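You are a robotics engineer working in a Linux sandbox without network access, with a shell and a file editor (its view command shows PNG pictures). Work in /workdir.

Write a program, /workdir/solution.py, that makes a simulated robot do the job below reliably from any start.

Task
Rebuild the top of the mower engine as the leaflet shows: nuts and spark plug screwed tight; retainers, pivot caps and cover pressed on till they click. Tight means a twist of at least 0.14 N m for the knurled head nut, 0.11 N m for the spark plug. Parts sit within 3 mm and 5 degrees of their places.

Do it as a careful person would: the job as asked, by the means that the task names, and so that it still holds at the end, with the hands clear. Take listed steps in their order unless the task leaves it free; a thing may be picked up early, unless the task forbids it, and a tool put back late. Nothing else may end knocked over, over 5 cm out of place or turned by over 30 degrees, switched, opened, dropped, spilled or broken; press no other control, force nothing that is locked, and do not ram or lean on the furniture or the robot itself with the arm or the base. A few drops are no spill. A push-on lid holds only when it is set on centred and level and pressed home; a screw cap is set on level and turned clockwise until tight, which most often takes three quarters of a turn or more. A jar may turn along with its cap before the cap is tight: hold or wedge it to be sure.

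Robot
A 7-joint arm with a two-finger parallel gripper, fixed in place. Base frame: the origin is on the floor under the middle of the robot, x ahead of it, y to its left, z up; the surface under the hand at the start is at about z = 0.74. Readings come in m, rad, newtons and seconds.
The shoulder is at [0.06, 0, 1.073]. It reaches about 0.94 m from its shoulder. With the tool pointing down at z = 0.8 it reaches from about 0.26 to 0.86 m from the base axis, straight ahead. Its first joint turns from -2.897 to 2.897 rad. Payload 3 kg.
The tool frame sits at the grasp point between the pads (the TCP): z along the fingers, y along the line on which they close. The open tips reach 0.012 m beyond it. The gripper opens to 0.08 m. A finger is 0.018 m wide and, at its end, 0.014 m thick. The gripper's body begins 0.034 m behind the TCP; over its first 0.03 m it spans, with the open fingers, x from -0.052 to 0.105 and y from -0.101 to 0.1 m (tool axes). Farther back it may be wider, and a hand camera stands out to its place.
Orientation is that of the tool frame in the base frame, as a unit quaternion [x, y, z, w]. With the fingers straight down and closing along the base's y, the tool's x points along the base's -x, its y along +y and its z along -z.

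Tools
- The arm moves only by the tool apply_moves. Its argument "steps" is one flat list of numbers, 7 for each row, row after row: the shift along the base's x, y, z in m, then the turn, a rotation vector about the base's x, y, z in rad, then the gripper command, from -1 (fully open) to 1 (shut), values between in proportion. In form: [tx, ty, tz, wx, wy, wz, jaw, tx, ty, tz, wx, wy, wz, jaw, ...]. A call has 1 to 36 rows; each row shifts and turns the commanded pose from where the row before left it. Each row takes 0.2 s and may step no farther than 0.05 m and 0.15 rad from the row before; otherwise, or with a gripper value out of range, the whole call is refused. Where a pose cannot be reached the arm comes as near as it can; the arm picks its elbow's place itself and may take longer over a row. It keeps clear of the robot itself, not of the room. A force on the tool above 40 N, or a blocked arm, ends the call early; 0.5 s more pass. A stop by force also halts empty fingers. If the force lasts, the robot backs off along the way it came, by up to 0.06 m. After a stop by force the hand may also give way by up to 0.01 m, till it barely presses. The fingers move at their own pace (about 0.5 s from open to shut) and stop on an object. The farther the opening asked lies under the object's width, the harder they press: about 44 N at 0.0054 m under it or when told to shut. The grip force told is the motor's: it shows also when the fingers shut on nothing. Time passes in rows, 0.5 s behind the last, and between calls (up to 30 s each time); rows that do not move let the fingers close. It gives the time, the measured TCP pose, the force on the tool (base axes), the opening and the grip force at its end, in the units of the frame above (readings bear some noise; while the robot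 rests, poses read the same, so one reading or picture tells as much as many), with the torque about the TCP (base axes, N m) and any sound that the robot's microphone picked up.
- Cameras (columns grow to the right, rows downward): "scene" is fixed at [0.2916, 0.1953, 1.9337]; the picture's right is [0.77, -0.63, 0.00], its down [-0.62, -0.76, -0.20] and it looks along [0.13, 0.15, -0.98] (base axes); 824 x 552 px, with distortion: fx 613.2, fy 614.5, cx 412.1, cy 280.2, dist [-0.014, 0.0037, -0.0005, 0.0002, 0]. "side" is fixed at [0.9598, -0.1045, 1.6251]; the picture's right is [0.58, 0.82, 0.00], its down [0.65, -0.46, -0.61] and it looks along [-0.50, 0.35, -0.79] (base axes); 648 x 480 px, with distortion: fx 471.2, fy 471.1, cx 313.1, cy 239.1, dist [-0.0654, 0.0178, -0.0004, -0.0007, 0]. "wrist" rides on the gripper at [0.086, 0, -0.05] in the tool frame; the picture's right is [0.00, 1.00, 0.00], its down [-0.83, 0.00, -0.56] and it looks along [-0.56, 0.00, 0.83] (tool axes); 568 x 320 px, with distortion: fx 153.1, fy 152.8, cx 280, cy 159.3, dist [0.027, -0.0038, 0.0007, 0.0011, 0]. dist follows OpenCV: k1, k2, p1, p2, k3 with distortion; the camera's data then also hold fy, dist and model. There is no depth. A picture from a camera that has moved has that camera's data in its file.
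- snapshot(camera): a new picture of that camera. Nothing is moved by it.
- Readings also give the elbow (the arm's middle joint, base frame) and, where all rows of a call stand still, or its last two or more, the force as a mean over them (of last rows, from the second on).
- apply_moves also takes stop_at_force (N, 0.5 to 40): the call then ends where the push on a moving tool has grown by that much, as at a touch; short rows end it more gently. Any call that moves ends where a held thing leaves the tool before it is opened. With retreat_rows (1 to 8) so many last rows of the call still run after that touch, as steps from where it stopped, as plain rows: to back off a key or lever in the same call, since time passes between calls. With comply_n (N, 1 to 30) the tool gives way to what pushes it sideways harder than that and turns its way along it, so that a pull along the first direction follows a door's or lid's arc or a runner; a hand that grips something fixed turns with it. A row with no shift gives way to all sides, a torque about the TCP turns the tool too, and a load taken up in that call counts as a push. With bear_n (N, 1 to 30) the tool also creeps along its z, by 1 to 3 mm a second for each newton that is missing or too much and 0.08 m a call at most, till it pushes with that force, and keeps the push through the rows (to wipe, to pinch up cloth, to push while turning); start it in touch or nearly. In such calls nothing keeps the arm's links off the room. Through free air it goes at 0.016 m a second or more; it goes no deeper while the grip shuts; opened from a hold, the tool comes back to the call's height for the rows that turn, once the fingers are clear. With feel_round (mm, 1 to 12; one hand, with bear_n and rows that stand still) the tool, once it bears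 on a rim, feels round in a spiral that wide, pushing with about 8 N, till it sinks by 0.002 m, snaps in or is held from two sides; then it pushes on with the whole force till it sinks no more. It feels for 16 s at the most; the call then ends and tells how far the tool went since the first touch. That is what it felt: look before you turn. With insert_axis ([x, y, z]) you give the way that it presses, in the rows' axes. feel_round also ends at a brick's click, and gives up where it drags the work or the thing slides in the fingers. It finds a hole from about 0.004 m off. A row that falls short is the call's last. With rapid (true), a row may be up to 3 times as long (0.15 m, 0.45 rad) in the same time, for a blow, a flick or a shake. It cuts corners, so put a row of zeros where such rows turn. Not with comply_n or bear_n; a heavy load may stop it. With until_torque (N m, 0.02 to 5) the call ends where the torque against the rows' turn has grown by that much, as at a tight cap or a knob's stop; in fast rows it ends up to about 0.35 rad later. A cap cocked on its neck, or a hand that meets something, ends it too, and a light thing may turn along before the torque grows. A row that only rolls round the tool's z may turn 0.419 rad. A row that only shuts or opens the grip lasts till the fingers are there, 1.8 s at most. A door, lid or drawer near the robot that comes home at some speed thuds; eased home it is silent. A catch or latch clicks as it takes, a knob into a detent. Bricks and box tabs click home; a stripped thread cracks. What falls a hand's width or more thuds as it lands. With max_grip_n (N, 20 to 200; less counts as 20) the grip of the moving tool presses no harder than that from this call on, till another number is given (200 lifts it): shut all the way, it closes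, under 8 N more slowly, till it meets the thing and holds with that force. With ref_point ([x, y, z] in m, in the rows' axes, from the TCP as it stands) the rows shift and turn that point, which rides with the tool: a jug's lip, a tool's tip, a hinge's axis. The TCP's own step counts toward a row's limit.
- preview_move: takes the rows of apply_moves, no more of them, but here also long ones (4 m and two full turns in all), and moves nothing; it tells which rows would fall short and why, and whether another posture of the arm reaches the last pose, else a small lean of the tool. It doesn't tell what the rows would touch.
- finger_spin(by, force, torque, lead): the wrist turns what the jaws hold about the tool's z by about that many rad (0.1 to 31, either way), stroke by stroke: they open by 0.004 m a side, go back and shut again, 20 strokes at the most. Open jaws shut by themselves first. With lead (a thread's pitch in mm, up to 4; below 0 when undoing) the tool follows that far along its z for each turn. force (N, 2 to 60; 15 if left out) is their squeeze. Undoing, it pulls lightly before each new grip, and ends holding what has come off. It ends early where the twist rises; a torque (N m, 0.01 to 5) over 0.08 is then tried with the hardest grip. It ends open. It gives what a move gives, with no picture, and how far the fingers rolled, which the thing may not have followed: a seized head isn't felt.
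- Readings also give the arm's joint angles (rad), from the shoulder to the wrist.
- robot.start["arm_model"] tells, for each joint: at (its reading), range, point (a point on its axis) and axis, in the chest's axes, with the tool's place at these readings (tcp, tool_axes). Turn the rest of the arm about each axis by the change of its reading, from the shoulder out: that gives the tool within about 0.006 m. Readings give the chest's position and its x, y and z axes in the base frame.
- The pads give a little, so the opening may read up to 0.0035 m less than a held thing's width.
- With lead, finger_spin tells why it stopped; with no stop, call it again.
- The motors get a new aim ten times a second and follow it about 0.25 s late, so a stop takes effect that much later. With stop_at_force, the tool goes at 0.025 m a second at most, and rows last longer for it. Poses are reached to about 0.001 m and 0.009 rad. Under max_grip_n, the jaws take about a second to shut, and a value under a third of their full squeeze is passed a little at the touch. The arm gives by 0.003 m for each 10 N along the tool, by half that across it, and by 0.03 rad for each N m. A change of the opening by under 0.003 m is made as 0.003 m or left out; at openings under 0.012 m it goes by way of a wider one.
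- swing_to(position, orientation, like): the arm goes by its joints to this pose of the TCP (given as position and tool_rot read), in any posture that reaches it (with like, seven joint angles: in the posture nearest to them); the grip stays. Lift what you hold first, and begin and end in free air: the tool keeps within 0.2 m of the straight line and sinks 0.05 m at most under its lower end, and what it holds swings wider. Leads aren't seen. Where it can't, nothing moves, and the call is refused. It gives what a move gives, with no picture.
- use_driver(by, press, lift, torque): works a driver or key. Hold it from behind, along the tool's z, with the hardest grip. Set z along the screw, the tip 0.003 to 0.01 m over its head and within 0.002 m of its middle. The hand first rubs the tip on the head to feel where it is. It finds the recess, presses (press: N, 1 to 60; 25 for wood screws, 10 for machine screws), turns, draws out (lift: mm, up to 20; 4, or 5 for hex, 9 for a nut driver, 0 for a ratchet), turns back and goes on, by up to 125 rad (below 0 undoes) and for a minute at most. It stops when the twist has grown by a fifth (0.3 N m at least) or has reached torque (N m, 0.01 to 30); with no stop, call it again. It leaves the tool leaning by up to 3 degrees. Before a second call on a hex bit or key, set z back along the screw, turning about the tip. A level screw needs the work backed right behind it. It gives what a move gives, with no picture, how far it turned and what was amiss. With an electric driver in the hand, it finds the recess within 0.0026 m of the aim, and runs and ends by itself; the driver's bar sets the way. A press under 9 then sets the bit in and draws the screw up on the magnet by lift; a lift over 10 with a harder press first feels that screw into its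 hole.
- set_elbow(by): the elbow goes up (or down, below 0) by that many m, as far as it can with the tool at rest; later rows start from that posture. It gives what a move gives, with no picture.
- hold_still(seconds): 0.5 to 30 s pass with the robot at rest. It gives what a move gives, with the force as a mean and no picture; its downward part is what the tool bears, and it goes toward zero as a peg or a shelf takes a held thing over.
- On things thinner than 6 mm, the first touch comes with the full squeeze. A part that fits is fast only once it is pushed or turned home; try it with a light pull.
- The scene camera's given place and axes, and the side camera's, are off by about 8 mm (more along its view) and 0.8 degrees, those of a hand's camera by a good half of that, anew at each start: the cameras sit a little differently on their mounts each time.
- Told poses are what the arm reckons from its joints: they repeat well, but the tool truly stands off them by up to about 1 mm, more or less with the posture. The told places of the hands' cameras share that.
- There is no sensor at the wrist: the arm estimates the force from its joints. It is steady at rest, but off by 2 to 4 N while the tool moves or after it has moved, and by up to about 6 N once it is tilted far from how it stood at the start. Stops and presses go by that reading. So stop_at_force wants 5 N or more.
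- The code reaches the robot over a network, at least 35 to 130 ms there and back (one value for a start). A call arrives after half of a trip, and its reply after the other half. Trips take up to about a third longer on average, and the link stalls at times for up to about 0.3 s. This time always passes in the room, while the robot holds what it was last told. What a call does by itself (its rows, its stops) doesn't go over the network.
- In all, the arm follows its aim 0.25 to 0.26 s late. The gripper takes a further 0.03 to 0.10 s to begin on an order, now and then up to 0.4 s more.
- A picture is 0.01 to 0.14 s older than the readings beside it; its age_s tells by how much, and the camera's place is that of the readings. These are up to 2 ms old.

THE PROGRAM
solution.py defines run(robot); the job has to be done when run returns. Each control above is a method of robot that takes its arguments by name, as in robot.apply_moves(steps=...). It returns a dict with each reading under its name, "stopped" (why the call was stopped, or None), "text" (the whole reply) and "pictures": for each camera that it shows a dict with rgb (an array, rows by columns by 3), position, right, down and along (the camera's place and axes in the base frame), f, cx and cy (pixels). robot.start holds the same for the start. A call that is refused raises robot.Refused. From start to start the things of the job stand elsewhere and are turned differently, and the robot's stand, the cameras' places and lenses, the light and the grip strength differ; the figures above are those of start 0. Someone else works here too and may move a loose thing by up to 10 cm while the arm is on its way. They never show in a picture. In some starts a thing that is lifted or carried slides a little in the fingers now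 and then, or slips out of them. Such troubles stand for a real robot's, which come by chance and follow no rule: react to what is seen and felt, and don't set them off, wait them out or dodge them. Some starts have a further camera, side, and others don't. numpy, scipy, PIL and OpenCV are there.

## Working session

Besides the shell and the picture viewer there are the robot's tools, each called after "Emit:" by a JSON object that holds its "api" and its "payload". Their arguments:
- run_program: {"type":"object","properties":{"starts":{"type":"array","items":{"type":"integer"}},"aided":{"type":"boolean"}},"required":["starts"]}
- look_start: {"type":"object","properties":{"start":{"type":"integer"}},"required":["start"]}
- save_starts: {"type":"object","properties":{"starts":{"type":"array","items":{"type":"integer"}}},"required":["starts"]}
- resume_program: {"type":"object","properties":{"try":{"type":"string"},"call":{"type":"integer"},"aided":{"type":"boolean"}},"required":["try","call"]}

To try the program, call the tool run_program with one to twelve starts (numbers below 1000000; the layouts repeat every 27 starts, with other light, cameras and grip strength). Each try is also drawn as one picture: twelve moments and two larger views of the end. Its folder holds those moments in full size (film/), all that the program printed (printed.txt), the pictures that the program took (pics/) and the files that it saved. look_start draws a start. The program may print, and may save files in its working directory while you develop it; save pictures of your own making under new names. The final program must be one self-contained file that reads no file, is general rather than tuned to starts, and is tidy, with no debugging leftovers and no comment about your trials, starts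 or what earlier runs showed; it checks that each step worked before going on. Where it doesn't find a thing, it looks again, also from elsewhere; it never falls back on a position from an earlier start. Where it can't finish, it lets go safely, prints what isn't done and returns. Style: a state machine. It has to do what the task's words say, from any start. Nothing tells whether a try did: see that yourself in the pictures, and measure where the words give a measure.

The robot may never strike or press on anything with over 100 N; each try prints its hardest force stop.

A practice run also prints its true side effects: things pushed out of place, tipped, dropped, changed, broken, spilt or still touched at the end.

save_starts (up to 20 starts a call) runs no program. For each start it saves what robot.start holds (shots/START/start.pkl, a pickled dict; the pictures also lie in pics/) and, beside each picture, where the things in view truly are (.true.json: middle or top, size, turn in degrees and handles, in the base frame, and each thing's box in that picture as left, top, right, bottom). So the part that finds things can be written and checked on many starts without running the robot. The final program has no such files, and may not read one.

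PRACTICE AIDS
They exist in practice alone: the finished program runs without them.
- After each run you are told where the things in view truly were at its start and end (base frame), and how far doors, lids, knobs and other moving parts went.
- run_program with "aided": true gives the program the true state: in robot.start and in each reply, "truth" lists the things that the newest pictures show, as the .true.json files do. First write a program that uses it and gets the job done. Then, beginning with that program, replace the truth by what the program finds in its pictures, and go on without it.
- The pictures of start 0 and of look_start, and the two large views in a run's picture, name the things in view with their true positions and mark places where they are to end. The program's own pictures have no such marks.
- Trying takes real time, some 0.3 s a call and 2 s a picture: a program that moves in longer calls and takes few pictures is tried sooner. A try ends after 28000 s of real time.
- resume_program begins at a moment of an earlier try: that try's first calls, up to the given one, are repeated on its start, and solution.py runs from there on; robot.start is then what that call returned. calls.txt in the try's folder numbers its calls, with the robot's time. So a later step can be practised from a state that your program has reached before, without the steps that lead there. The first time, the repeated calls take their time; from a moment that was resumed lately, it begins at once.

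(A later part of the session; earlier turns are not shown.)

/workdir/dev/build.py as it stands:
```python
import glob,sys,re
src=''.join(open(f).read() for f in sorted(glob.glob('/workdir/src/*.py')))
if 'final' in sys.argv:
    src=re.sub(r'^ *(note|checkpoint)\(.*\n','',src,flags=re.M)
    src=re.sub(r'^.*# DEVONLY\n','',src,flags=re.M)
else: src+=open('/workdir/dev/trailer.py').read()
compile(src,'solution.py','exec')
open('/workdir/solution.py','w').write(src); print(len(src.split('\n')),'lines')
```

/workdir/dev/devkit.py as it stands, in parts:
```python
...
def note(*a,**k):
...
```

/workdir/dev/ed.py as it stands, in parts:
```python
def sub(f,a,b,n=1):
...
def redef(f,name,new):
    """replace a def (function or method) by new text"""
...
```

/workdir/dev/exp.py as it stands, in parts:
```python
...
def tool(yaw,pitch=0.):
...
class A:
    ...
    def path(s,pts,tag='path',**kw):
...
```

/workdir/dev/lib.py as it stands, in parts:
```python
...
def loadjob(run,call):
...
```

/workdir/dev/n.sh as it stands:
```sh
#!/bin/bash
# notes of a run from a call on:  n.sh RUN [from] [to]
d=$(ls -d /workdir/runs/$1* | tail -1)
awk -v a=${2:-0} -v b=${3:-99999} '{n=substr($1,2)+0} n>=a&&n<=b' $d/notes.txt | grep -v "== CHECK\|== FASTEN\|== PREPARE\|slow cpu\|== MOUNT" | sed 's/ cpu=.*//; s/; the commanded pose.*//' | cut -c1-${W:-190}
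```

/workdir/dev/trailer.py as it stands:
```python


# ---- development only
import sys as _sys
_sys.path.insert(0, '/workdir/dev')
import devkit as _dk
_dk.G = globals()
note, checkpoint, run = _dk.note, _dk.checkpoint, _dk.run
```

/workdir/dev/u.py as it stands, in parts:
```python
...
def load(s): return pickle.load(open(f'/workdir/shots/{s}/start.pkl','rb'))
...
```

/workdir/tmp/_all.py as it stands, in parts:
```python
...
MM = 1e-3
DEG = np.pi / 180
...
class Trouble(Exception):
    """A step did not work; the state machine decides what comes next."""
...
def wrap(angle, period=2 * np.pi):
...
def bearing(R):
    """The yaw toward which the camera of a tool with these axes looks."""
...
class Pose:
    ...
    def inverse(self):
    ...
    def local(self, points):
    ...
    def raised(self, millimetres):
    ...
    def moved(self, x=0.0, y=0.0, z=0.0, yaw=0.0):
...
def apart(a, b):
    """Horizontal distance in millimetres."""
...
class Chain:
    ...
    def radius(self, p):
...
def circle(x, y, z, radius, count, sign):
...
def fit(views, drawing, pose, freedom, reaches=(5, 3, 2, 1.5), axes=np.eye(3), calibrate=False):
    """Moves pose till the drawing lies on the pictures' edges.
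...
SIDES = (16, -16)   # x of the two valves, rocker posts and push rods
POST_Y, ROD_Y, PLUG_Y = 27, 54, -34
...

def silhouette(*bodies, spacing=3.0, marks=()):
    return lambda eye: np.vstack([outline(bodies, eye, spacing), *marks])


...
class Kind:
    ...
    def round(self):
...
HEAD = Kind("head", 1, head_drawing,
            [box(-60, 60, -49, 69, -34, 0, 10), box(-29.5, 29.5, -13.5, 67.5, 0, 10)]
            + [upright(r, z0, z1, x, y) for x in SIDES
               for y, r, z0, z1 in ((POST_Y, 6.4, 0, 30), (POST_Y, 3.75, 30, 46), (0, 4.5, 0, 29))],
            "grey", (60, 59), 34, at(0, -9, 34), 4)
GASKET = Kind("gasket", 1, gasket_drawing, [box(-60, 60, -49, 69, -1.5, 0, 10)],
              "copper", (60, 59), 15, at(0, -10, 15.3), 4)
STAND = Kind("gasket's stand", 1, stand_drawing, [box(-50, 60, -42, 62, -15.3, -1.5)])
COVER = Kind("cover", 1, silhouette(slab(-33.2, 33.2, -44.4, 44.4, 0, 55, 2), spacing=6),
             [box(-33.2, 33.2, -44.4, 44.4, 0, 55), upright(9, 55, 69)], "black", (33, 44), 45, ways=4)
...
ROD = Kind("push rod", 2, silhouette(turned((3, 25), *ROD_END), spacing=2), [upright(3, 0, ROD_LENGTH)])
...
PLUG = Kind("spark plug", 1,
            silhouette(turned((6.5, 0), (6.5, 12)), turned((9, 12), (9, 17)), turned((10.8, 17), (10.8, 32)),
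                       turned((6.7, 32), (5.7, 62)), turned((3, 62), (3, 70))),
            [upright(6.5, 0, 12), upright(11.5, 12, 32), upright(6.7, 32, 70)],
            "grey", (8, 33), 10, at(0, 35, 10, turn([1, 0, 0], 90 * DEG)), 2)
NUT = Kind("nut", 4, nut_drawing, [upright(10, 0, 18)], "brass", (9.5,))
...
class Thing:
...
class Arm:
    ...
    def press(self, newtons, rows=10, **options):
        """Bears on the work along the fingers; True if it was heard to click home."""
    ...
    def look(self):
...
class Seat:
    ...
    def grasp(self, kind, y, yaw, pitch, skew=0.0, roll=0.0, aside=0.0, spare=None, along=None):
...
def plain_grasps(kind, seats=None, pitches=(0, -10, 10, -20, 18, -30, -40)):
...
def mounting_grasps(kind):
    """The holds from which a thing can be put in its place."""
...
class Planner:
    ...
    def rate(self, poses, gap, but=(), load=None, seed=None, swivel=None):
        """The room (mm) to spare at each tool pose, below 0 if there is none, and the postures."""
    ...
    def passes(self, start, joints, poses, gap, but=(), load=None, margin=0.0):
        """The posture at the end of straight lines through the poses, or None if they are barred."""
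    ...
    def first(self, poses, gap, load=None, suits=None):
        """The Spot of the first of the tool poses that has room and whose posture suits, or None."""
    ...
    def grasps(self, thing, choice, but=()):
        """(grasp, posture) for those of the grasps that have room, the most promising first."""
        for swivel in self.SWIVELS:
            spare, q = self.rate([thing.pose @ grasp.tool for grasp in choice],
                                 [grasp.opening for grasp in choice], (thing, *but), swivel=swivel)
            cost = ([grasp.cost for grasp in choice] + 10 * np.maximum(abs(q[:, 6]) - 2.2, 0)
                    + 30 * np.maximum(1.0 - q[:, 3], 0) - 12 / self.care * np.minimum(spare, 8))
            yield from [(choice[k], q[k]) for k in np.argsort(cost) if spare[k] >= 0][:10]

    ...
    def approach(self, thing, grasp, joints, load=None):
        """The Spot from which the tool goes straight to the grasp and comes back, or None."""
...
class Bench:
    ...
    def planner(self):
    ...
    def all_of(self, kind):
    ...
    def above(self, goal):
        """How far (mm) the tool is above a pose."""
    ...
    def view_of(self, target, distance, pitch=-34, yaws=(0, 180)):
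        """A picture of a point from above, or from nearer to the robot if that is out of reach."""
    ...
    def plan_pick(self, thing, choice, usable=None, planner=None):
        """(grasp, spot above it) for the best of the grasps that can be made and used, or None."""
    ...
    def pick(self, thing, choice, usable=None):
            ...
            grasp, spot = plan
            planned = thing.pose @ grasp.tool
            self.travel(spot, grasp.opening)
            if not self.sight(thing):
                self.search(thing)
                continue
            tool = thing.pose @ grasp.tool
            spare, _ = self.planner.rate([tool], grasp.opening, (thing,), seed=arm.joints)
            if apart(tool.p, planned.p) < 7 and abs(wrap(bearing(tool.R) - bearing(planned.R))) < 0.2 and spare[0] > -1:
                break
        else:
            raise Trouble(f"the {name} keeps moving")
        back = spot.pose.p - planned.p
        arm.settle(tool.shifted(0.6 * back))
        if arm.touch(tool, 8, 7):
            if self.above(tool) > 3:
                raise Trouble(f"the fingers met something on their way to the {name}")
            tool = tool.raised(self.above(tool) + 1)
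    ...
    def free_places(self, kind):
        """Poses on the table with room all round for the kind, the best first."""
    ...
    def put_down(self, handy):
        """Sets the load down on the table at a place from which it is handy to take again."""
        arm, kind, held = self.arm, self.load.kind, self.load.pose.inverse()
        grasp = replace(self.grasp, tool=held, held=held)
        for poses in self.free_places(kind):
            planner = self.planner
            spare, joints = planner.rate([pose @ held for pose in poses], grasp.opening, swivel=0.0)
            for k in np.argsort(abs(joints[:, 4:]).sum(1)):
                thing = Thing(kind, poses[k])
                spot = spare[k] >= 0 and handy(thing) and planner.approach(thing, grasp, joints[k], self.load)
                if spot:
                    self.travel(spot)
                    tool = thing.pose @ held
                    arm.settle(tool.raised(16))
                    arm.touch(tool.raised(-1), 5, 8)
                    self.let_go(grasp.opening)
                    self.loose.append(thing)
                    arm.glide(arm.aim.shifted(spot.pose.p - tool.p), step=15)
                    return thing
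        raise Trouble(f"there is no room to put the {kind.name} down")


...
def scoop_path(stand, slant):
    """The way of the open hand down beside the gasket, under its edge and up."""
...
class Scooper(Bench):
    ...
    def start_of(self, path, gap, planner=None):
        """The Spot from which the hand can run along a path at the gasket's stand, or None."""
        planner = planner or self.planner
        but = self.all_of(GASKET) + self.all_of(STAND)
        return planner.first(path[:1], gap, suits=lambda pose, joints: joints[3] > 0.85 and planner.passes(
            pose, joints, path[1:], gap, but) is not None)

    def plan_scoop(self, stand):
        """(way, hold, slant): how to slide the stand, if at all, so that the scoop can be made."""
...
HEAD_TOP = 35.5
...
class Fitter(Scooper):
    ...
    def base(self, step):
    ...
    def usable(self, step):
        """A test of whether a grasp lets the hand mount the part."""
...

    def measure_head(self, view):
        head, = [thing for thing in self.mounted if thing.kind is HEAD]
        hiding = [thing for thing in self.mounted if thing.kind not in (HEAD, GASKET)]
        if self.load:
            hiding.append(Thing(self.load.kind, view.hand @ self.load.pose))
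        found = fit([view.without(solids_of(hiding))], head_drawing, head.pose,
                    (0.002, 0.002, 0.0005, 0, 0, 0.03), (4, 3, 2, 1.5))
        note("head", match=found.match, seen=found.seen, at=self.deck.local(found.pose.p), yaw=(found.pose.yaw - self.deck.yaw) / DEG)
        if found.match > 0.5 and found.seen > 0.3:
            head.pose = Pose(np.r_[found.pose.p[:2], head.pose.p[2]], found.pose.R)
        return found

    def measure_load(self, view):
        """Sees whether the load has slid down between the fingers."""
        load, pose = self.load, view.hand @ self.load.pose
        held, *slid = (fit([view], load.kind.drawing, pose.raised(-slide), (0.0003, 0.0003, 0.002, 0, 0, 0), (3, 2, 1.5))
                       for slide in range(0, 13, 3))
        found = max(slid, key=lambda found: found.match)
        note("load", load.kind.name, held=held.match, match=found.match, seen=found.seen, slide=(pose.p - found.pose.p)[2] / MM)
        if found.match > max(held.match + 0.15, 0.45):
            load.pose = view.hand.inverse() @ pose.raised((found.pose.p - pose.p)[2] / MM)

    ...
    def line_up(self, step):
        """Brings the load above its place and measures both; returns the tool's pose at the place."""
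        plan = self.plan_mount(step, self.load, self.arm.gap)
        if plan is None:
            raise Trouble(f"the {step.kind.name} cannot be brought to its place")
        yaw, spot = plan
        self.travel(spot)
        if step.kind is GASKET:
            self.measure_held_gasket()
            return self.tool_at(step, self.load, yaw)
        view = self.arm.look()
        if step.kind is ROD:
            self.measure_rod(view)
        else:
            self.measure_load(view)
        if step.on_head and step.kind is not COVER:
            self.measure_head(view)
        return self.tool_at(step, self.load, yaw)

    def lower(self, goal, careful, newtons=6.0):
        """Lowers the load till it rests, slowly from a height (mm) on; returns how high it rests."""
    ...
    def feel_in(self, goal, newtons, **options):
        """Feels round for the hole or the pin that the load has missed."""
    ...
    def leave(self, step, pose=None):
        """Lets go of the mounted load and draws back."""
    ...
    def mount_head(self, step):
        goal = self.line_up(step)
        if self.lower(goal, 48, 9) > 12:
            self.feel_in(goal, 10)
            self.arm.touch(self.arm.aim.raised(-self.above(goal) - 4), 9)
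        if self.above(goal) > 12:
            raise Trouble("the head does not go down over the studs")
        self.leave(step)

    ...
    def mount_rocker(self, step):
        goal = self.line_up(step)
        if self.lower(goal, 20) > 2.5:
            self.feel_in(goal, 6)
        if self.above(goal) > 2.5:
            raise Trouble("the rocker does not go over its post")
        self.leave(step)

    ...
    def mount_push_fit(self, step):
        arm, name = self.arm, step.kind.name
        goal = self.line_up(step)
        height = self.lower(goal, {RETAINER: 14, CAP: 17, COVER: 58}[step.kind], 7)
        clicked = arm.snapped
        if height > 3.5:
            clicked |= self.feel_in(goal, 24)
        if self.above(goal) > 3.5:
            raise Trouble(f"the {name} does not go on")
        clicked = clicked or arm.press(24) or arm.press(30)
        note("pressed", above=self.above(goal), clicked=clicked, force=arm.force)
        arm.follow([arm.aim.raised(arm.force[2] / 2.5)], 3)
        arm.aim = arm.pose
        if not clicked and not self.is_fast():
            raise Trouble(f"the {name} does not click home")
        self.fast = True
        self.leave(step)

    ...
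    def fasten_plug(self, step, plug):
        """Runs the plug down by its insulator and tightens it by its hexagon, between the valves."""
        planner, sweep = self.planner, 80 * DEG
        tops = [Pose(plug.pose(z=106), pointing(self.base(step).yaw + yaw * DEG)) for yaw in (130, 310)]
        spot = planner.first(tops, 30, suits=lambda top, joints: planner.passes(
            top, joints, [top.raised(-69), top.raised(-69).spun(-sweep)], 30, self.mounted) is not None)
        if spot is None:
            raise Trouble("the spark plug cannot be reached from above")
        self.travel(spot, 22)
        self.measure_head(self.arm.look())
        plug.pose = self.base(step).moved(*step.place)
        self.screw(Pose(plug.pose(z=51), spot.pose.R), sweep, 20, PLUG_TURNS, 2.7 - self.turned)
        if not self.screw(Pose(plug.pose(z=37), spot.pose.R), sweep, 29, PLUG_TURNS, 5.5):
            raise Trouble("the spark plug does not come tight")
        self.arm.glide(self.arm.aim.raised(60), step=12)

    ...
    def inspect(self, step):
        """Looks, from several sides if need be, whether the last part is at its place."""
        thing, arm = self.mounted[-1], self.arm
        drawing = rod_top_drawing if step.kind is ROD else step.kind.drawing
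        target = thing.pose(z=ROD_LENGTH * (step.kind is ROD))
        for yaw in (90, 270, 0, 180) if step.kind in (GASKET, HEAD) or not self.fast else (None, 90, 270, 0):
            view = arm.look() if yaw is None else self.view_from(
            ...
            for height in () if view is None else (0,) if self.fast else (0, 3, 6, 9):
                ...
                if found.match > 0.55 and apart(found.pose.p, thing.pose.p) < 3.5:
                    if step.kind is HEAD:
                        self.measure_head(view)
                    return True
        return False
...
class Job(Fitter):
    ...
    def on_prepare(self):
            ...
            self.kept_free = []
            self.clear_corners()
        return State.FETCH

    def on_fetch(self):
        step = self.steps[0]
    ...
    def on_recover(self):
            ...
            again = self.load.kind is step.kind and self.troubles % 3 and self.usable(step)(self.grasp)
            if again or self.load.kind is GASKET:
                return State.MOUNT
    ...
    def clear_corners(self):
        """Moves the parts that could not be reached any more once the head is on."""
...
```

```bash
cd /workdir; cat > tmp/x1.py <<'E'
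import sys; sys.path.insert(0,'/workdir/dev')
from lib import *
np.set_printoptions(precision=2,suppress=True,linewidth=200)
job=loadjob('055_start25',550)
print(job.chain.low,job.chain.high,job.chain.shoulder)
for t in job.things: print(t.kind.name, job.deck.local(t.pose.p), job.chain.radius(t.pose.p))
nut=[t for t in job.loose if t.kind is NUT][0]
pl=job.planner
ch=plain_grasps(NUT)
for sw in pl.SWIVELS:
    sp,q=pl.rate([nut.pose@g.tool for g in ch],[g.opening for g in ch],(nut,),swivel=sw)
    ok=np.flatnonzero(sp>=0)
    print(sw,len(ok))
    for k in ok[:12]:
        g=ch[k]; t=nut.pose@g.tool
        print('   ',round(g.cost),round(sp[k],1),q[k],round(bearing(t.R)/DEG), pl.approach(nut,g,q[k],Thing(NUT,g.held.inverse())) is not None)
E
python tmp/x1.py
```

```text
[-2.86 -1.73 -2.86  0.1  -2.86 -0.58 -3.65] [2.86 1.73 2.86 3.04 2.86 3.12 2.08] [ 0.06 -0.    1.07]
block [0. 0. 0.] 0.4813599267346322
leaflet [-250.1   231.13 -160.  ] 0.8195356833792097
rod holder [ 269.8    36.89 -160.  ] 0.41505459256347743
gasket's stand [-216.01   44.33 -144.7 ] 0.6655869965250137
cover [-432.93   48.14 -160.  ] 0.8466233476500858
rocker [-334.98  136.86 -160.  ] 0.8162649163885126
spark plug [ 216.13  188.85 -150.  ] 0.5720377176872039
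nut [ 207.43 -150.09 -160.  ] 0.2448578935413529
spring [ 130.1   219.94 -160.  ] 0.620539757971697
spring [ 207.47  -70.09 -160.  ] 0.3204297756391575
pivot cap [ 154.99  -20.07 -160.  ] 0.3850586324934337
pivot cap [  45.07  164.98 -160.  ] 0.5986904787505533
retainer [ 277.47  -70.12 -160.  ] 0.307771949500981
retainer [ 217.62  262.4  -160.  ] 0.6447091808755312
push rod [ 269.8    36.89 -155.  ] 0.41505459256347743
push rod [ 323.16   50.23 -155.  ] 0.42803431013493154
rocker [-240.05 -119.89 -160.  ] 0.597403098328636
gasket [0.  0.  1.5] 0.4813599267346322
head [-0.12 -0.29 35.5 ] 0.4812064598095586
nut [-48.   33.   35.5] 0.5373152514147833
nut [ 48.  -33.   35.5] 0.42602004498498564
nut [48.  33.  35.5] 0.48090983813065014
0.0 74
    10 13.3 [0.39 0.2  0.   2.92 0.37 0.37 0.02] 0 True
    15 1.1 [0.33 0.25 0.   2.81 0.29 0.6  0.05] 0 True
    10 12.6 [0.39 0.2  0.   2.92 0.12 0.37 0.01] 15 True
    15 0.8 [0.37 0.26 0.   2.8  0.09 0.61 0.02] 15 True
    10 14.3 [ 0.38  0.2   0.    2.92 -0.14  0.37 -0.01] 30 True
    15 4.5 [ 0.41  0.26  0.    2.8  -0.1   0.61 -0.02] 30 True
    20 2.0 [ 0.42  0.34  0.    2.67 -0.09  0.83 -0.02] 30 True
    10 20.2 [ 0.37  0.2   0.    2.92 -0.39  0.37 -0.02] 45 True
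    15 12.0 [ 0.44  0.25  0.    2.81 -0.3   0.6  -0.05] 45 True
    5 27.6 [ 0.56  0.27  0.    2.8   2.39  0.12 -2.88] 60 False
    10 16.8 [ 0.37  0.2   0.    2.92 -0.65  0.37 -0.04] 60 True
    9 5.4 [ 0.46  0.23  0.    2.86  2.45  0.27 -3.03] 60 True
0.45 96
    0 32.4 [-1.13  0.57  0.99  2.91 -1.79  0.48  1.59] 0 False
    5 24.7 [-1.11  0.57  1.    2.9  -1.37  0.5   1.25] 0 False
    10 13.3 [-1.05  0.56  1.01  2.86 -0.98  0.59  0.95] 0 True
    15 1.1 [-0.96  0.58  0.97  2.77 -0.69  0.72  0.74] 0 True
    0 23.0 [-1.13  0.57  0.99  2.91 -1.79  0.48  1.33] 15 False
    5 23.8 [-1.08  0.56  1.02  2.89 -1.37  0.54  1.02] 15 False
    5 13.6 [-1.15  0.57  0.98  2.93 -2.2   0.47  1.68] 15 False
    10 12.6 [-1.    0.56  1.02  2.84 -1.02  0.65  0.79] 15 True
    15 0.8 [-0.88  0.57  0.98  2.75 -0.77  0.8   0.63] 15 True
    0 23.3 [-1.13  0.57  0.99  2.91 -1.79  0.48  1.07] 30 False
    5 24.5 [-1.06  0.55  1.03  2.89 -1.4   0.57  0.82] 30 False
    5 13.9 [-1.16  0.59  0.95  2.92 -2.22  0.43  1.39] 30 False
-0.45 90
    0 32.4 [ 1.9   0.57 -0.99  2.91  1.79  0.48 -0.82] 0 False
    5 24.7 [ 1.82  0.55 -1.04  2.89  1.43  0.6  -0.63] 0 False
    5 20.6 [ 1.94  0.6  -0.92  2.9   2.2   0.39 -1.1 ] 0 False
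    10 13.3 [ 1.69  0.55 -1.05  2.83  1.16  0.75 -0.51] 0 True
    0 23.0 [ 1.9   0.57 -0.99  2.91  1.79  0.48 -1.08] 15 False
    5 23.8 [ 1.83  0.55 -1.03  2.89  1.4   0.57 -0.83] 15 False
    5 13.6 [ 1.93  0.58 -0.95  2.92  2.22  0.43 -1.41] 15 False
    10 12.6 [ 1.73  0.55 -1.03  2.83  1.08  0.7  -0.65] 15 True
    15 0.8 [ 1.59  0.57 -0.98  2.74  0.86  0.86 -0.53] 15 True
    0 23.3 [ 1.9   0.57 -0.99  2.91  1.79  0.48 -1.35] 30 False
    5 24.5 [ 1.85  0.56 -1.01  2.89  1.37  0.54 -1.04] 30 False
    5 13.9 [ 1.91  0.57 -0.98  2.93  2.2   0.48 -1.7 ] 30 False
0.8 59
    5 24.7 [-1.46  1.06  1.17  2.89 -1.62  1.01  1.29] 0 True
    10 13.3 [-1.38  1.05  1.17  2.81 -1.37  1.06  1.16] 0 True
    15 1.1 [-1.3   1.07  1.15  2.71 -1.16  1.14  1.06] 0 True
    5 23.8 [-1.42  1.05  1.18  2.88 -1.62  1.04  1.07] 15 True
    10 12.6 [-1.32  1.04  1.19  2.8  -1.38  1.12  0.98] 15 True
    15 0.8 [-1.21  1.05  1.17  2.69 -1.18  1.22  0.9 ] 15 True
    5 24.5 [-1.39  1.04  1.19  2.88 -1.63  1.07  0.85] 30 True
    10 14.3 [-1.27  1.03  1.2   2.79 -1.41  1.17  0.8 ] 30 True
    15 4.5 [-1.14  1.04  1.18  2.69 -1.22  1.28  0.75] 30 True
    20 2.0 [-1.01  1.08  1.14  2.57 -1.08  1.41  0.72] 30 False
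    5 27.2 [-1.37  1.03  1.2   2.89 -1.65  1.09  0.63] 45 True
    10 20.2 [-1.22  1.02  1.22  2.8  -1.45  1.21  0.62] 45 True
-0.8 49
    5 24.7 [ 2.14  1.03 -1.2   2.89  1.65  1.09 -0.65] 0 True
    10 6.4 [ 1.99  1.02 -1.22  2.8   1.45  1.21 -0.63] 0 True
    5 23.8 [ 2.16  1.04 -1.19  2.88  1.63  1.07 -0.86] 15 True
    10 8.1 [ 2.04  1.03 -1.2   2.79  1.4   1.16 -0.81] 15 True
    5 24.5 [ 2.19  1.05 -1.18  2.88  1.62  1.04 -1.08] 30 True
    10 14.3 [ 2.09  1.04 -1.19  2.8   1.38  1.11 -0.99] 30 True
    5 27.2 [ 2.23  1.06 -1.17  2.89  1.62  1.01 -1.3 ] 45 True
    10 20.2 [ 2.16  1.06 -1.17  2.81  1.37  1.06 -1.18] 45 True
    15 12.0 [ 2.08  1.07 -1.15  2.71  1.16  1.13 -1.07] 45 True
    5 21.8 [ 2.27  1.07 -1.15  2.89  1.64  0.98 -1.53] 60 True
    10 16.8 [ 2.23  1.07 -1.14  2.83  1.4   1.   -1.38] 60 True
    15 10.5 [ 2.18  1.09 -1.13  2.74  1.17  1.05 -1.23] 60 True
```

```bash
cd /workdir; ls runs/055_start23/ck | tail -12 | tr '\n' ' '; cat > tmp/x2.py <<'E'
import sys; sys.path.insert(0,'/workdir/dev')
from lib import *
np.set_printoptions(precision=2,suppress=True,linewidth=200)
job=loadjob(sys.argv[1],int(sys.argv[2]))
for t in job.things: print(t.kind.name, job.deck.local(t.pose.p), round(job.chain.radius(t.pose.p),2))
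kind=job.load.kind
step=next(step for step in job.steps if step.kind is kind.proper)
holds=list(filter(job.usable(step), mounting_grasps(kind)))
print(kind.name,len(holds), job.grasp.cost, job.grasp.opening, job.kept_free and len(job.kept_free))
held=job.load.pose.inverse(); grasp=replace(job.grasp,tool=held,held=held)
for poses in job.free_places(kind):
    pl=job.planner; job.chain.effort=0
    spare,joints=pl.rate([p@held for p in poses],grasp.opening,swivel=0.0)
    print(job.deck.local(poses[0].p), spare, [bool(job.plan_pick(Thing(kind,p),holds)) for p in poses].count(True))
E
python tmp/x2.py 055_start23 606
```

```text
0594_FETCH.pkl 0594_PREPARE.pkl 0606_RECOVER.pkl 0607_RECOVER.pkl 0608_RECOVER.pkl 0609_RECOVER.pkl 0610_RECOVER.pkl 0611_RECOVER.pkl 0612_RECOVER.pkl 0613_RECOVER.pkl 0614_RECOVER.pkl 0615_FINISH.pkl block [0. 0. 0.] 0.55
leaflet [-336.34  194.27 -160.  ] 0.85
rod holder [ 314.29   11.86 -160.  ] 0.6
gasket's stand [-235.6    48.51 -144.7 ] 0.68
cover [-481.56  -84.09 -160.  ] 0.73
rocker [-318.1 -170.6 -160. ] 0.55
rocker [-109.86 -152.62 -160.  ] 0.44
spring [  25.65 -161.01 -160.  ] 0.39
spring [ 167.7  -45.1 -160. ] 0.51
pivot cap [ 206.45  -70.06 -160.  ] 0.49
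pivot cap [ 162.88   45.08 -160.  ] 0.59
retainer [ 137.27 -113.88 -160.  ] 0.43
retainer [  31.23 -109.77 -160.  ] 0.44
push rod [ 314.29   11.86 -155.  ] 0.6
push rod [ 369.28   10.6  -155.  ] 0.62
gasket [0.  0.  1.5] 0.55
head [ 0.75 -0.54 35.5 ] 0.55
nut [-48.   33.   35.5] 0.59
nut [ 48.  -33.   35.5] 0.51
nut [48.  33.  35.5] 0.58
nut [-48.  -33.   35.5] 0.53
spark plug 3 19.0 32.0 []
[ 294.13 -111.77 -150.  ] [-99. -99. -99. -99. -99. -99. -99. -99. -99. -99. -99. -99.] 11
[ 468.06  -50.55 -150.  ] [-99. -99. -99. -99. -99. -99. -99. -99. -99. -99. -99. -99.] 12
[ 454.36  -92.15 -150.  ] [-99. -99. -99. -99. -99. -99. -99. -99. -99. -99. -99. -99.] 11
[ 323.32 -110.42 -150.  ] [-99. -99. -99. -99. -99. -99. -99. -99. -99. -99. -99. -99.] 11
[ 469.25 -105.49 -150.  ] [-99. -99. -99. -99. -99. -99. -99. -99. -99. -99. -99. -99.] 11
[ 511.38  -35.72 -150.  ] [-99. -99. -99. -99. -99. -99. -99. -99. -99. -99. -99. -99.] 12
[ 496.61  -22.29 -150.  ] [-99. -99. -99. -99. -99. -99. -99. -99. -99. -99. -99. -99.] 12
[ 352.52 -109.2  -150.  ] [-99. -99. -99. -99. -99. -99. -99. -99. -99. -99. -99. -99.] 11
[ 527.47 -104.21 -150.  ] [-99. -99. -99. -99. -99. -99. -99. -99. -99. -99. -99. -99.] 12
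[ 481.86   -8.88 -150.  ] [-99. -99. -99. -99. -99. -99. -99. -99. -99. -99. -99. -99.] 12
[ 439.5   -78.83 -150.  ] [-99. -99. -99. -99. -99. -99. -99. -99. -99. -99. -99. -99.] 11
[ 467.57  -23.03 -150.  ] [-99. -99. -99. -99. -99. -99. -99. -99. -99. -99. -99. -99.] 12
[ 510.88   -8.17 -150.  ] [-99. -99. -99. -99. -99. -99. -99. -99. -99. -99. -99. -99.] 11
[ 496.15    5.27 -150.  ] [-99. -99. -99. -99. -99. -99. -99. -99. -99. -99. -99. -99.] 11
[ 584.85  -75.65 -150.  ] [-99. -99. -99. -99. -99. -99. -99. -99. -99. -99. -99. -99.] 11
[ 308.54  -97.38 -150.  ] [-99. -99. -99. -99. -99. -99. -99. -99. -99. -99. -99. -99.] 6
[ 453.28  -37.19 -150.  ] [-99. -99. -99. -99. -99. -99. -99. -99. -99. -99. -99. -99.] 10
[-241.67 -117.43 -150.  ] [-99. -99. -99. -99. -99. -99. -99. -99. -99. -99. -99. -99.] 10
[ 525.14    5.95 -150.  ] [-99. -99. -99. -99. -99. -99. -99. -99. -99. -99. -99. -99.] 9
[ 495.75   32.86 -150.  ] [-99. -99. -99. -99. -99. -99. -99. -99. -99. -99. -99. -99.] 9
```

```bash
cd /workdir; dev/n.sh 055_start4 30 175 | cut -c1-160 | grep -v "measure gasket" | head -50; ls runs/055_start4/ck | head -30 | tr '\n' ' '
```

```text
[48 v14 t77] relocate rocker at=(-403.3,75.5,-160.0)
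[52 v15 t99] sight rocker match=0.78 seen=1.00 share=0.77 moved=2.0
[58 v15 t107] grip rocker gap=15.1 force=40.0 miss=(-0.12,-0.00,0.30) cost=0.00
[69 v15 t127] == FETCH gasket
[74 v17 t135] sight gasket match=0.84 seen=1.00 share=0.74 moved=1.14
[74 v17 t135] offset left=(-34.5,0.00,0.00) yaw=0.00
[79 v17 t142] gasket touch above=0.40
[83 v18 t149] offset left=(-7.0,-2.9,0.00) yaw=1.62
[88 v18 t156] gasket touch above=0.60
[92 v19 t161] offset left=(-0.94,-1.76,0.00) yaw=1.37
[92 v19 t161] TROUBLE there is no room to scoop the gasket up 
[92 v19 t161] == RECOVER gasket
[94 v19 t165] == FETCH gasket
[96 v20 t167] offset left=(-0.91,-1.72,0.00) yaw=1.35
[96 v20 t167] TROUBLE there is no room to scoop the gasket up 
[96 v20 t167] == RECOVER gasket
[97 v20 t170] == FETCH gasket
[99 v21 t172] offset left=(-0.86,-1.32,0.00) yaw=1.46
[99 v21 t172] TROUBLE there is no room to scoop the gasket up 
[99 v21 t172] == RECOVER gasket
[100 v21 t176] == SURVEY gasket
[126 v28 t218] == FETCH gasket
[130 v29 t242] offset left=(-1.01,-1.49,0.00) yaw=1.77
[130 v29 t242] TROUBLE there is no room to scoop the gasket up 
[130 v29 t242] == RECOVER gasket
[131 v29 t245] relocate head at=(-206.7,-101.2,-126.0)
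[135 v30 t254] sight head match=0.80 seen=0.97 share=0.86 moved=1.91
[141 v30 t263] grip head gap=59.8 force=39.8 miss=(-0.24,-0.00,0.20) cost=0.00
[162 v31 t304] rail gap=9.1
[165 v31 t309] == FETCH gasket
[171 v33 t322] search gasket moved=32.8
[175 v34 t333] offset left=(-1.56,-23.1,0.00) yaw=-0.10
0002_LOCATE.pkl 0024_SURVEY.pkl 0048_PREPARE.pkl 0069_FETCH.pkl 0092_RECOVER.pkl 0094_FETCH.pkl 0094_PREPARE.pkl 0096_RECOVER.pkl 0097_FETCH.pkl 0097_PREPARE.pkl 0099_RECOVER.pkl 0100_SURVEY.pkl 0126_FETCH.pkl 0126_PREPARE.pkl 0130_RECOVER.pkl 0131_PREPARE.pkl 0165_FETCH.pkl 0193_MOUNT.pkl 0203_CHECK.pkl 0203_FASTEN.pkl 0207_PREPARE.pkl 0220_FETCH.pkl 0233_MOUNT.pkl 0243_CHECK.pkl 0243_FASTEN.pkl 0245_FETCH.pkl 0245_PREPARE.pkl 0258_MOUNT.pkl 0271_FASTEN.pkl 0374_CHECK.pkl 
```

```bash
cd /workdir; cat > tmp/x3.py <<'E'
import sys; sys.path.insert(0,'/workdir/dev')
from lib import *
np.set_printoptions(precision=2,suppress=True,linewidth=200)
job=loadjob('055_start4',92)
(g,),(s,)=job.all_of(GASKET),job.all_of(STAND)
middle=s.pose.moved(0,s.pose.local(g.pose.p)[1])
print(job.slants)
for care in (6,3):
  job.care=care
  for slant in job.slants:
    path=scoop_path(middle,slant)
    for sw in job.planner.SWIVELS:
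        sp,q=job.planner.rate(path,80,(g,s),swivel=sw)
        print(care,slant,sw,sp[[0,1,2,5,10,-1]],q[0],q[:,3].min())
    print(job.start_of(path,80))
E
python tmp/x3.py
```

```text
[np.float64(0.0), np.float64(0.2617993877991494)]
6 0.0 0.0 [-99. -99.  40.  40.  40.  40.] [ 1.49  1.53 -0.    0.2  -0.4   1.97  0.87] 0.20472
6 0.0 0.45 [-99. -99. -99.  40.  40.  40.] [ 1.46  1.55  0.45  0.2  -0.86  2.    0.9 ] 0.20472
6 0.0 -0.45 [-99. -99.  40.  40.  40.  40.] [ 1.6   1.42 -0.47  0.41  0.04  1.85  0.84] 0.41426554744971944
6 0.0 0.8 [-99. -99. -99.  40.  40.  40.] [ 1.23  1.42  0.93  0.55 -1.25  1.98  1.08] 0.5357975428519869
6 0.0 -0.8 [-99. -99. -99.  40.  40.  40.] [ 1.74  1.45 -0.93  0.53  0.47  1.83  0.73] 0.5340031760669524
None
6 0.2617993877991494 0.0 [40. 40. 40. 40. 40. 40.] [ 1.51  1.18 -0.    0.82 -0.52  1.59  0.81] 0.7433927062855504
6 0.2617993877991494 0.45 [40. 40. 40. 40. 40. 40.] [ 1.3   1.24  0.5   0.78 -0.95  1.71  0.91] 0.7070836964183065
6 0.2617993877991494 -0.45 [40. 40. 40. 40. 40. 40.] [ 1.74  1.23 -0.5   0.84 -0.07  1.53  0.66] 0.7650558300182371
6 0.2617993877991494 0.8 [40. 40. 40. 40. 40. 40.] [ 1.16  1.37  0.95  0.76 -1.38  1.86  0.96] 0.6823388447398432
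6 0.2617993877991494 -0.8 [40. 40. 40. 40. 40. 40.] [ 1.9   1.38 -0.95  0.83  0.37  1.56  0.51] 0.7525039582505012
None
3 0.0 0.0 [-99. -99.  40.  40.  40.  40.] [ 1.49  1.53 -0.    0.2  -0.4   1.97  0.87] 0.20472
3 0.0 0.45 [-99. -99. -99.  40.  40.  40.] [ 1.46  1.55  0.45  0.2  -0.86  2.    0.9 ] 0.20472
3 0.0 -0.45 [-99. -99.  40.  40.  40.  40.] [ 1.6   1.42 -0.47  0.41  0.04  1.85  0.84] 0.41426554744971944
3 0.0 0.8 [-99. -99. -99.  40.  40.  40.] [ 1.23  1.42  0.93  0.55 -1.25  1.98  1.08] 0.5357975428519869
3 0.0 -0.8 [-99. -99. -99.  40.  40.  40.] [ 1.74  1.45 -0.93  0.53  0.47  1.83  0.73] 0.5340031760669524
None
3 0.2617993877991494 0.0 [40. 40. 40. 40. 40. 40.] [ 1.51  1.18 -0.    0.82 -0.52  1.59  0.81] 0.7433927062855504
3 0.2617993877991494 0.45 [40. 40. 40. 40. 40. 40.] [ 1.3   1.24  0.5   0.78 -0.95  1.71  0.91] 0.7070836964183065
3 0.2617993877991494 -0.45 [40. 40. 40. 40. 40. 40.] [ 1.74  1.23 -0.5   0.84 -0.07  1.53  0.66] 0.7650558300182371
3 0.2617993877991494 0.8 [40. 40. 40. 40. 40. 40.] [ 1.16  1.37  0.95  0.76 -1.38  1.86  0.96] 0.6823388447398432
3 0.2617993877991494 -0.8 [40. 40. 40. 40. 40. 40.] [ 1.9   1.38 -0.95  0.83  0.37  1.56  0.51] 0.7525039582505012
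None
```

```bash
cd /workdir; python tmp/ms.py retainer 055 | cut -c1-150; python tmp/ms.py "pivot cap" 055 | cut -c1-150; python tmp/ms.py cover 054 055 | cut -c1-170
```

```text
055_15 799 g19.2 h0.71 L8.1 L7.6 F-0.50(-0.37,-0.51)c P-0.50c i0.62
055_15 843 g19.2 h0.57 L9.3 L9.3 F-0.40(-0.95,-2.5)c P-0.40c i0.66 i0.84
055_17 884 g19.5 h0.57 SL2.7/0.67 L9.5 L9.5 F-2.0(6.2,0.40) P-2.8 pull0.20 i0.31 i0.44 i0.28 i0.38 TROUBLE
055_17 1001 g18.2 h0.80 L8.7 L7.6 F-0.30(-1.06,0.72)c P-0.30c i0.69
055_18 1038 g18.3 h0.75 L7.4 L7.2 F-1.20(0.72,-0.53)c P-1.20c i0.69
055_18 1061 g18.2 h0.80 L9.7 L9.7 F-0.30(-2.6,-1.98)c P-0.30c i0.78
055_19 787 g19.0 h0.75 L1.30 P-0.10c i0.72
055_19 811 g19.1 h0.76 L8.0 L6.4 L4.8 F-0.20(-1.15,-1.49)c P-0.20c i0.66
055_20 863 g19.5 h0.80 L8.6 L9.0 F-0.50(-0.97,1.60)c P-0.50c i0.62
055_20 894 g18.9 h0.75 L8.9 L8.4 F-0.50(-1.12,-1.68)c P-0.50c i0.69
055_22 936 g19.4 h0.81 L8.1 L7.7 F-0.30(0.46,-0.99)c P-0.30c i0.75
055_22 984 g19.0 h0.70 L1.80 P0.10c i0.56
055_24 755 g19.0 h0.80 L9.7 L9.8 F-0.10(-2.1,1.88)c P-0.10c i0.53 i0.69
055_24 798 g19.5 h0.76 L9.3 L9.3 F-1.70(-2.3,-1.92)c P-1.70c i0.75 i0.66
055_4 955 g19.0 h0.67 L1.40 P-0.10c i0.69
055_4 977 g18.5 h0.75 L7.6 L7.6 F-1.10(-1.65,-1.31)c P-1.10c i0.53 i0.72
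055_15 1031 g13.6 h1.00 L5.4 L5.4 F-0.20(1.03,-0.14)c P-0.20c i0.70
055_15 1055 g13.2 h1.00 L0.90 P-0.40c i0.59
055_18 1215 g13.2 h0.75 L9.3 L3.6 L1.20 P-0.20c i0.67
055_18 1260 g13.9 h1.00 L-0.10 P-0.10c i0.61
055_19 934 g13.9 h1.00 L5.7 L5.7 F0.00(0.79,0.64)c P0.00c i0.57
055_19 957 g13.8 h1.00 L0.50 P-0.70c i0.65
055_20 1013 g13.2 h1.00 L1.30 P-0.10c i0.65
055_20 1052 g13.8 h1.00 L1.20 P0.00c i0.70
055_22 1120 g13.3 h1.00 L0.90 P-0.50c i0.46 i0.74
055_22 1162 g13.6 TROUBLE
055_22 1229 g13.8 h1.00 L0.90 P-0.10c i0.46 i0.78
055_24 967 g13.3 h0.89 L11.9 L1.10 P-0.30c i0.73
055_24 1015 g13.8 h0.90 L5.7 L5.8 F-0.80(-0.44,1.27)c P-0.80c i0.55 i0.83
055_4 1134 g13.8 h0.90 L5.7 L5.7 F-0.10(0.27,-0.77)c P-0.10c i0.57
055_4 1157 g13.8 h1.00 L6.2 L2.0 P-0.30c i0.67
054_10 1046 g66.9 h0.83 L0.70 P-0.60c i0.96
054_13 1339 g66.9 h0.71 L1.40 P0.00c i0.90
054_14 1118 g67.0 h0.73 L0.70 P-0.30c i0.90
054_3 1027 g66.8 h0.66 L10.9 L11.0 F0.00(-0.16,0.30)c P0.00c i0.88
054_5 1099 g67.0 h0.75 L11.2 L11.2 F11.1(1.19,-5.3) TROUBLE
054_5 1109 g67.0 h0.80 L11.0 L11.1 F0.20(-0.28,0.80)c P0.20c i0.90
054_9 934 g66.9 h0.76 L1.20 P0.10c i0.90
055_15 1083 g66.8 h0.85 L10.8 L10.8 F10.2(0.20,-2.9) TROUBLE
055_15 1092 g66.8 h0.78 L10.3 L10.5 F9.7(0.96,-2.7) TROUBLE
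055_15 1099 g66.8 h0.68 L9.9 L9.9 F-1.50(-0.09,1.16)c P-1.50c i0.79
055_18 1281 g66.8 h0.71 L11.1 L10.9 F-0.10(0.93,0.18)c P-0.10c i0.96
055_19 982 g67.0 h0.72 L10.9 L10.7 F-0.60(-0.72,0.37)c P-0.60c i0.90
055_20 1076 g66.9 h0.97 L11.0 L10.8 F0.20(-1.41,-0.31)c P0.20c i0.88
055_22 1261 g67.0 h0.72 L10.9 L10.7 F-0.50(-1.13,1.15)c P-0.50c i0.94
055_24 1053 g66.8 h0.70 L10.9 L10.9 F-0.10(-2.4,0.53)c P-0.10c i0.81
055_4 1180 g67.1 h0.80 L10.7 L11.5 F-0.80(-0.82,-0.94)c P-0.80c i0.94
```

```bash
cd /workdir; cp -r src tmp/src_055; cat > tmp/e1.py <<'E'
import sys; sys.path.insert(0,'/workdir/dev')
from ed import *
sub('e','''def silhouette(''','''def head_holes_drawing(eye):
    return np.vstack([circle(0, PLUG_Y, 0, 7.2, 20, 1)] + [circle(x, ROD_Y, 0, 3.5, 16, 1) for x in SIDES])


def silhouette(''')
redef('j','measure_head','''
    def measure_head(self):
        """The head has some play on its studs, so its holes are measured once it is screwed down."""
        head, = self.all_of(HEAD)
        views = [view for yaw in (0, 180) if (view := self.view_of(head.pose(0, 20), 170, -30, (yaw,)))]
        if views:
            found = fit(views, head_holes_drawing, self.deck.raised(HEAD_TOP), (0.001, 0.001, 0, 0, 0, 0.01), (3, 2, 1.5))
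            note("head", n=len(views), match=found.match, seen=found.seen, at=self.deck.local(found.pose.p), yaw=wrap(found.pose.yaw - self.deck.yaw) / DEG)
            if found.match > 0.7:
                head.pose = found.pose
''')
sub('j','''        if step.on_head and step.kind is not COVER:
            self.measure_head(view)
''','')
sub('j','''        self.measure_head(self.arm.look())
        plug.pose = self.base(step).moved(*step.place)
''','')
sub('j','''                    if step.kind is HEAD:
                        self.measure_head(view)
''','')
sub('j','''            raise Trouble("the head does not go down over the studs")
        self.leave(step)''','''            raise Trouble("the head does not go down over the studs")
        self.leave(step, self.deck.moved(*step.place))''')
sub('k','''            self.clear_corners()
''','''            self.clear_corners()
        elif self.steps[0].kind is PLUG:
            self.measure_head()
''')
sub('j','''        if found.match > max(held.match + 0.15, 0.45):''','''        if found.match > max(held.match + 0.15, 0.45) and found.pose.p[2] < pose.p[2] - 1.5 * MM:''')
sub('j','''        if self.lower(goal, 20) > 2.5:
            self.feel_in(goal, 6)
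        if self.above(goal) > 2.5:''','''        if self.lower(goal, 20) > 3.5:
            self.feel_in(goal, 6)
        if self.above(goal) > 3.5:''')
sub('j','''            clicked |= self.feel_in(goal, 24)
        if self.above(goal) > 3.5:
            raise Trouble(f"the {name} does not go on")
        clicked = clicked or arm.press(24) or arm.press(30)
        note("pressed", above=self.above(goal), clicked=clicked, force=arm.force)
''','''            clicked |= self.feel_in(goal, 10)
        if self.above(goal) > 4.5 or apart(arm.pose.p, goal.p) > 4.5 and not clicked:
            raise Trouble(f"the {name} does not go on")
        clicked = clicked or arm.press(24) or arm.press(30)
        note("pressed", above=self.above(goal), clicked=clicked, force=arm.force)
''')
sub('k','''            if again or self.load.kind is GASKET:''','''            if again or self.load.kind in (GASKET, ROD):''')
# put_down with a little air under the load
sub('i','''            spare, joints = planner.rate([pose @ held for pose in poses], grasp.opening, swivel=0.0)
            for k in np.argsort(abs(joints[:, 4:]).sum(1)):
                thing = Thing(kind, poses[k])
                spot = spare[k] >= 0 and handy(thing) and planner.approach(thing, grasp, joints[k], self.load)
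''','''            spare, joints = planner.rate([pose.raised(4) @ held for pose in poses], grasp.opening, swivel=0.0)
            for k in np.argsort(abs(joints[:, 4:]).sum(1)):
                thing = Thing(kind, poses[k])
                spot = spare[k] >= 0 and handy(thing) and planner.approach(
                    Thing(kind, poses[k].raised(4)), grasp, joints[k], self.load)
''')
sub('i','''            if apart(tool.p, planned.p) < 7 and abs(wrap(bearing(tool.R) - bearing(planned.R))) < 0.2 and spare[0] > -1:
                break''','''            off = apart(tool.p, planned.p) + 35 * abs(wrap(bearing(tool.R) - bearing(planned.R)))
            if off < (8 if spare[0] > -1 else 1.5):
                break''')
sub('h','''                    + 30 * np.maximum(1.0 - q[:, 3], 0) - 12 / self.care * np.minimum(spare, 8))
            yield from [(choice[k], q[k]) for k in np.argsort(cost) if spare[k] >= 0][:10]''','''                    + 30 * np.maximum(1.0 - q[:, 3], 0) + 70 * np.maximum(q[:, 3] - 2.65, 0)
                    - 12 / self.care * np.minimum(spare, 8))
            yield from [(choice[k], q[k]) for k in np.argsort(cost) if spare[k] >= 0][:10 if swivel else 20]''')
sub('ik','''        """The Spot from which the hand can run along a path at the gasket's stand, or None."""
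        planner = planner or self.planner
        but = self.all_of(GASKET) + self.all_of(STAND)
        return planner.first(path[:1], gap, suits=lambda pose, joints: joints[3] > 0.85 and planner.passes(''','''        """The Spot from which the hand can run along a path at the gasket's stand, or None.

        With a planner of its own it is asked ahead of time, and leaves the arm some reach to spare.
        """
        bend, planner = (0.9, planner) if planner else (0.68, self.planner)
        but = self.all_of(GASKET) + self.all_of(STAND)
        return planner.first(path[:1], gap, suits=lambda pose, joints: joints[3] > bend and planner.passes(''')
E
python tmp/e1.py; cat tmp/t.py | head -40; time python tmp/t.py 2>&1 | tail -30 | cut -c1-150
```

```text
import sys,time; sys.path.insert(0,'/workdir/dev')
from lib import *
job=loadjob('045_start2',112); job.chain.effort=0
for L in range(27):
    deck,m=calib(L); T=things(L); g=[t for t in T if t.kind is GASKET][0]; job.level=deck(z=-DECK)[2]; job.chain.effort=0; t0=time.time()
    stand=Thing(STAND,g.pose)
    job.deck=deck; job.fixed=[t for t in T if t.kind in (BLOCK,LEAFLET,HOLDER)]+[stand]; job.loose=[t for t in T if t not in job.fixed]; job.mounted=[]; job.load=None
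    job.slants=[s for s in SLANTS if job.plan_mount(STEPS[0],scooped(s),1.5)]
    try: way,hold,slant=job.plan_scoop(stand)
    except Trouble as e: print(L,e); continue
    job.kept_free=job.scoop_room(stand,way,hold,slant)
    bl=[t.kind.name for t in job.loose if t is not g and job.in_the_way(t.solids)]
    tool=scooping(at(),SCOOP,slant,0); gp=at(30,0,-8.3,turn([0,1,0],SCOOP))@at(-59,0,.75); load=Thing(GASKET,tool.inverse()@gp)
    p=job.plan_mount(STEPS[0],load,1.5); low=None
    if p: low=job.planner.rate([job.tool_at(STEPS[0],load,0).raised(16)],10,seed=p[1].joints)[0].round(0)
    print(L,'slant %.0f'%(slant/DEG),(g.pose.local(way[-1].p).round(0),round((way[-1].yaw-g.pose.yaw)/DEG),(hold.p*1e3).round(0)) if way else '',bl,'mount',bool(p),low,p and p[1].joints.round(1),'%.1fs'%(time.time()-t0))
0 slant 15  ['cover'] mount True [-6.] [ 1.2  0.6 -0.   1.8 -1.4  1.7  0.9] 0.2s
1 slant 0 (array([ 30., -90.,   0.]), 0, array([-35., -38.,   1.])) ['head', 'cover'] mount True [-6.] [ 0.8  0.9 -0.   1.4 -1.   2.2  0.9] 0.6s
2 slant 0 (array([  0., -90.,   0.]), 0, array([-35., -38.,   1.])) ['head', 'cover'] mount True [-6.] [ 0.4  0.9 -0.   1.4 -1.3  1.9  0.8] 0.5s
3 slant 0  [] mount True [-6.] [ 1.3  0.8 -0.   1.5 -1.2  1.9  0.8] 0.2s
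4 slant 0 (array([  0., -50.,   0.]), 0, array([-35., -38.,   1.])) ['head', 'rocker'] mount True [-6.] [ 1.4  0.6 -0.   1.9 -1.1  1.9  1. ] 0.3s
5 slant 0  ['cover'] mount True [-6.] [ 0.3  0.8 -0.   1.6 -1.4  1.8  0.8] 0.2s
6 slant 0  ['rocker'] mount True [-6.] [ 1.3  0.5 -0.   2.  -1.1  1.9  1. ] 0.2s
7 slant 0 (array([ -0., -90.,   0.]), 0, array([-35., -38.,   1.])) ['head'] mount True [-6.] [ 1.5  0.8 -0.   1.6 -1.   2.1  0.9] 0.4s
8 slant 15 (array([  9., -45.,   0.]), 60, array([-35., -40.,   0.])) ['head', 'cover', 'rocker'] mount True [-6.] [ 1.4  1.2 -0.5  0.9 -0.7  2.2  0.6
9 slant 0  [] mount True [-6.] [ 0.5  0.4 -0.   2.3 -1.1  1.8  1.1] 0.2s
10 slant 0  [] mount True [-6.] [-0.1  0.2 -0.   2.6 -1.7  1.5  1.2] 0.2s
11 slant 0  [] mount True [-6.] [ 1.1  0.8 -0.   1.5 -1.3  1.8  0.8] 0.2s
12 slant 0 (array([  3., -49.,   0.]), 20, array([-35., -38.,   1.])) ['cover'] mount True [-6.] [ 0.4  0.8 -0.   1.5 -1.3  1.8  0.8] 0.6s
13 slant 0 (array([  3., -89.,   0.]), 20, array([-35., -38.,   1.])) ['head', 'cover', 'rocker'] mount True [-6.] [ 1.4  1.  -0.   1.2 -1.2  2.1  0.7
14 slant 0 (array([  0., -90.,   0.]), 0, array([-35., -38.,   1.])) ['head'] mount True [-6.] [ 1.3  0.8 -0.   1.5 -1.2  1.9  0.8] 0.4s
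15 slant 0  [] mount True [-6.] [ 1.4  0.6 -0.   1.9 -1.1  1.9  1. ] 0.2s
16 slant 15  ['rocker'] mount True [-6.] [ 1.4  0.6 -0.   1.8 -1.3  1.8  0.9] 0.2s
17 slant 0  ['cover'] mount True [-6.] [ 1.3  0.8 -0.   1.5 -1.2  1.9  0.8] 0.2s
18 slant 0 (array([  0., -50.,   0.]), 0, array([-35., -38.,   1.])) ['rocker'] mount True [-6.] [ 0.3  0.6 -0.   1.8 -1.3  1.8  0.9] 0.3s
19 slant 0  [] mount True [-6.] [-0.3  0.5 -0.   2.  -1.2  1.8  1. ] 0.2s
20 slant 0  ['rocker'] mount True [-6.] [ 1.2  0.5 -0.   2.1 -1.2  1.8  1. ] 0.2s
21 slant 0  ['rocker'] mount True [-6.] [ 1.2  0.6 -0.   1.9 -1.3  1.8  1. ] 0.2s
22 slant 0  ['head'] mount True [-6.] [ 1.5  0.8 -0.   1.6 -1.   2.1  0.9] 0.2s
23 slant 15  [] mount True [-6.] [ 1.4  0.6 -0.   1.8 -1.3  1.8  0.9] 0.3s
24 slant 0  [] mount True [-6.] [ 1.4  0.8 -0.   1.6 -1.1  2.   0.9] 0.2s
25 slant 0 (array([  3., -89.,   0.]), 20, array([-35., -38.,   1.])) ['head'] mount True [-6.] [ 1.   0.9 -0.   1.3 -0.8  2.3  1. ] 0.7s
26 slant 0  ['rocker'] mount True [-6.] [ 1.2  0.8 -0.   1.6 -1.2  1.9  0.9] 0.2s
real	0m9.795s
user	0m9.866s
sys	0m0.088s
```

```bash
cd /workdir; rm -f tmp/resume.txt; python dev/build.py
```

```text
2544 lines
```

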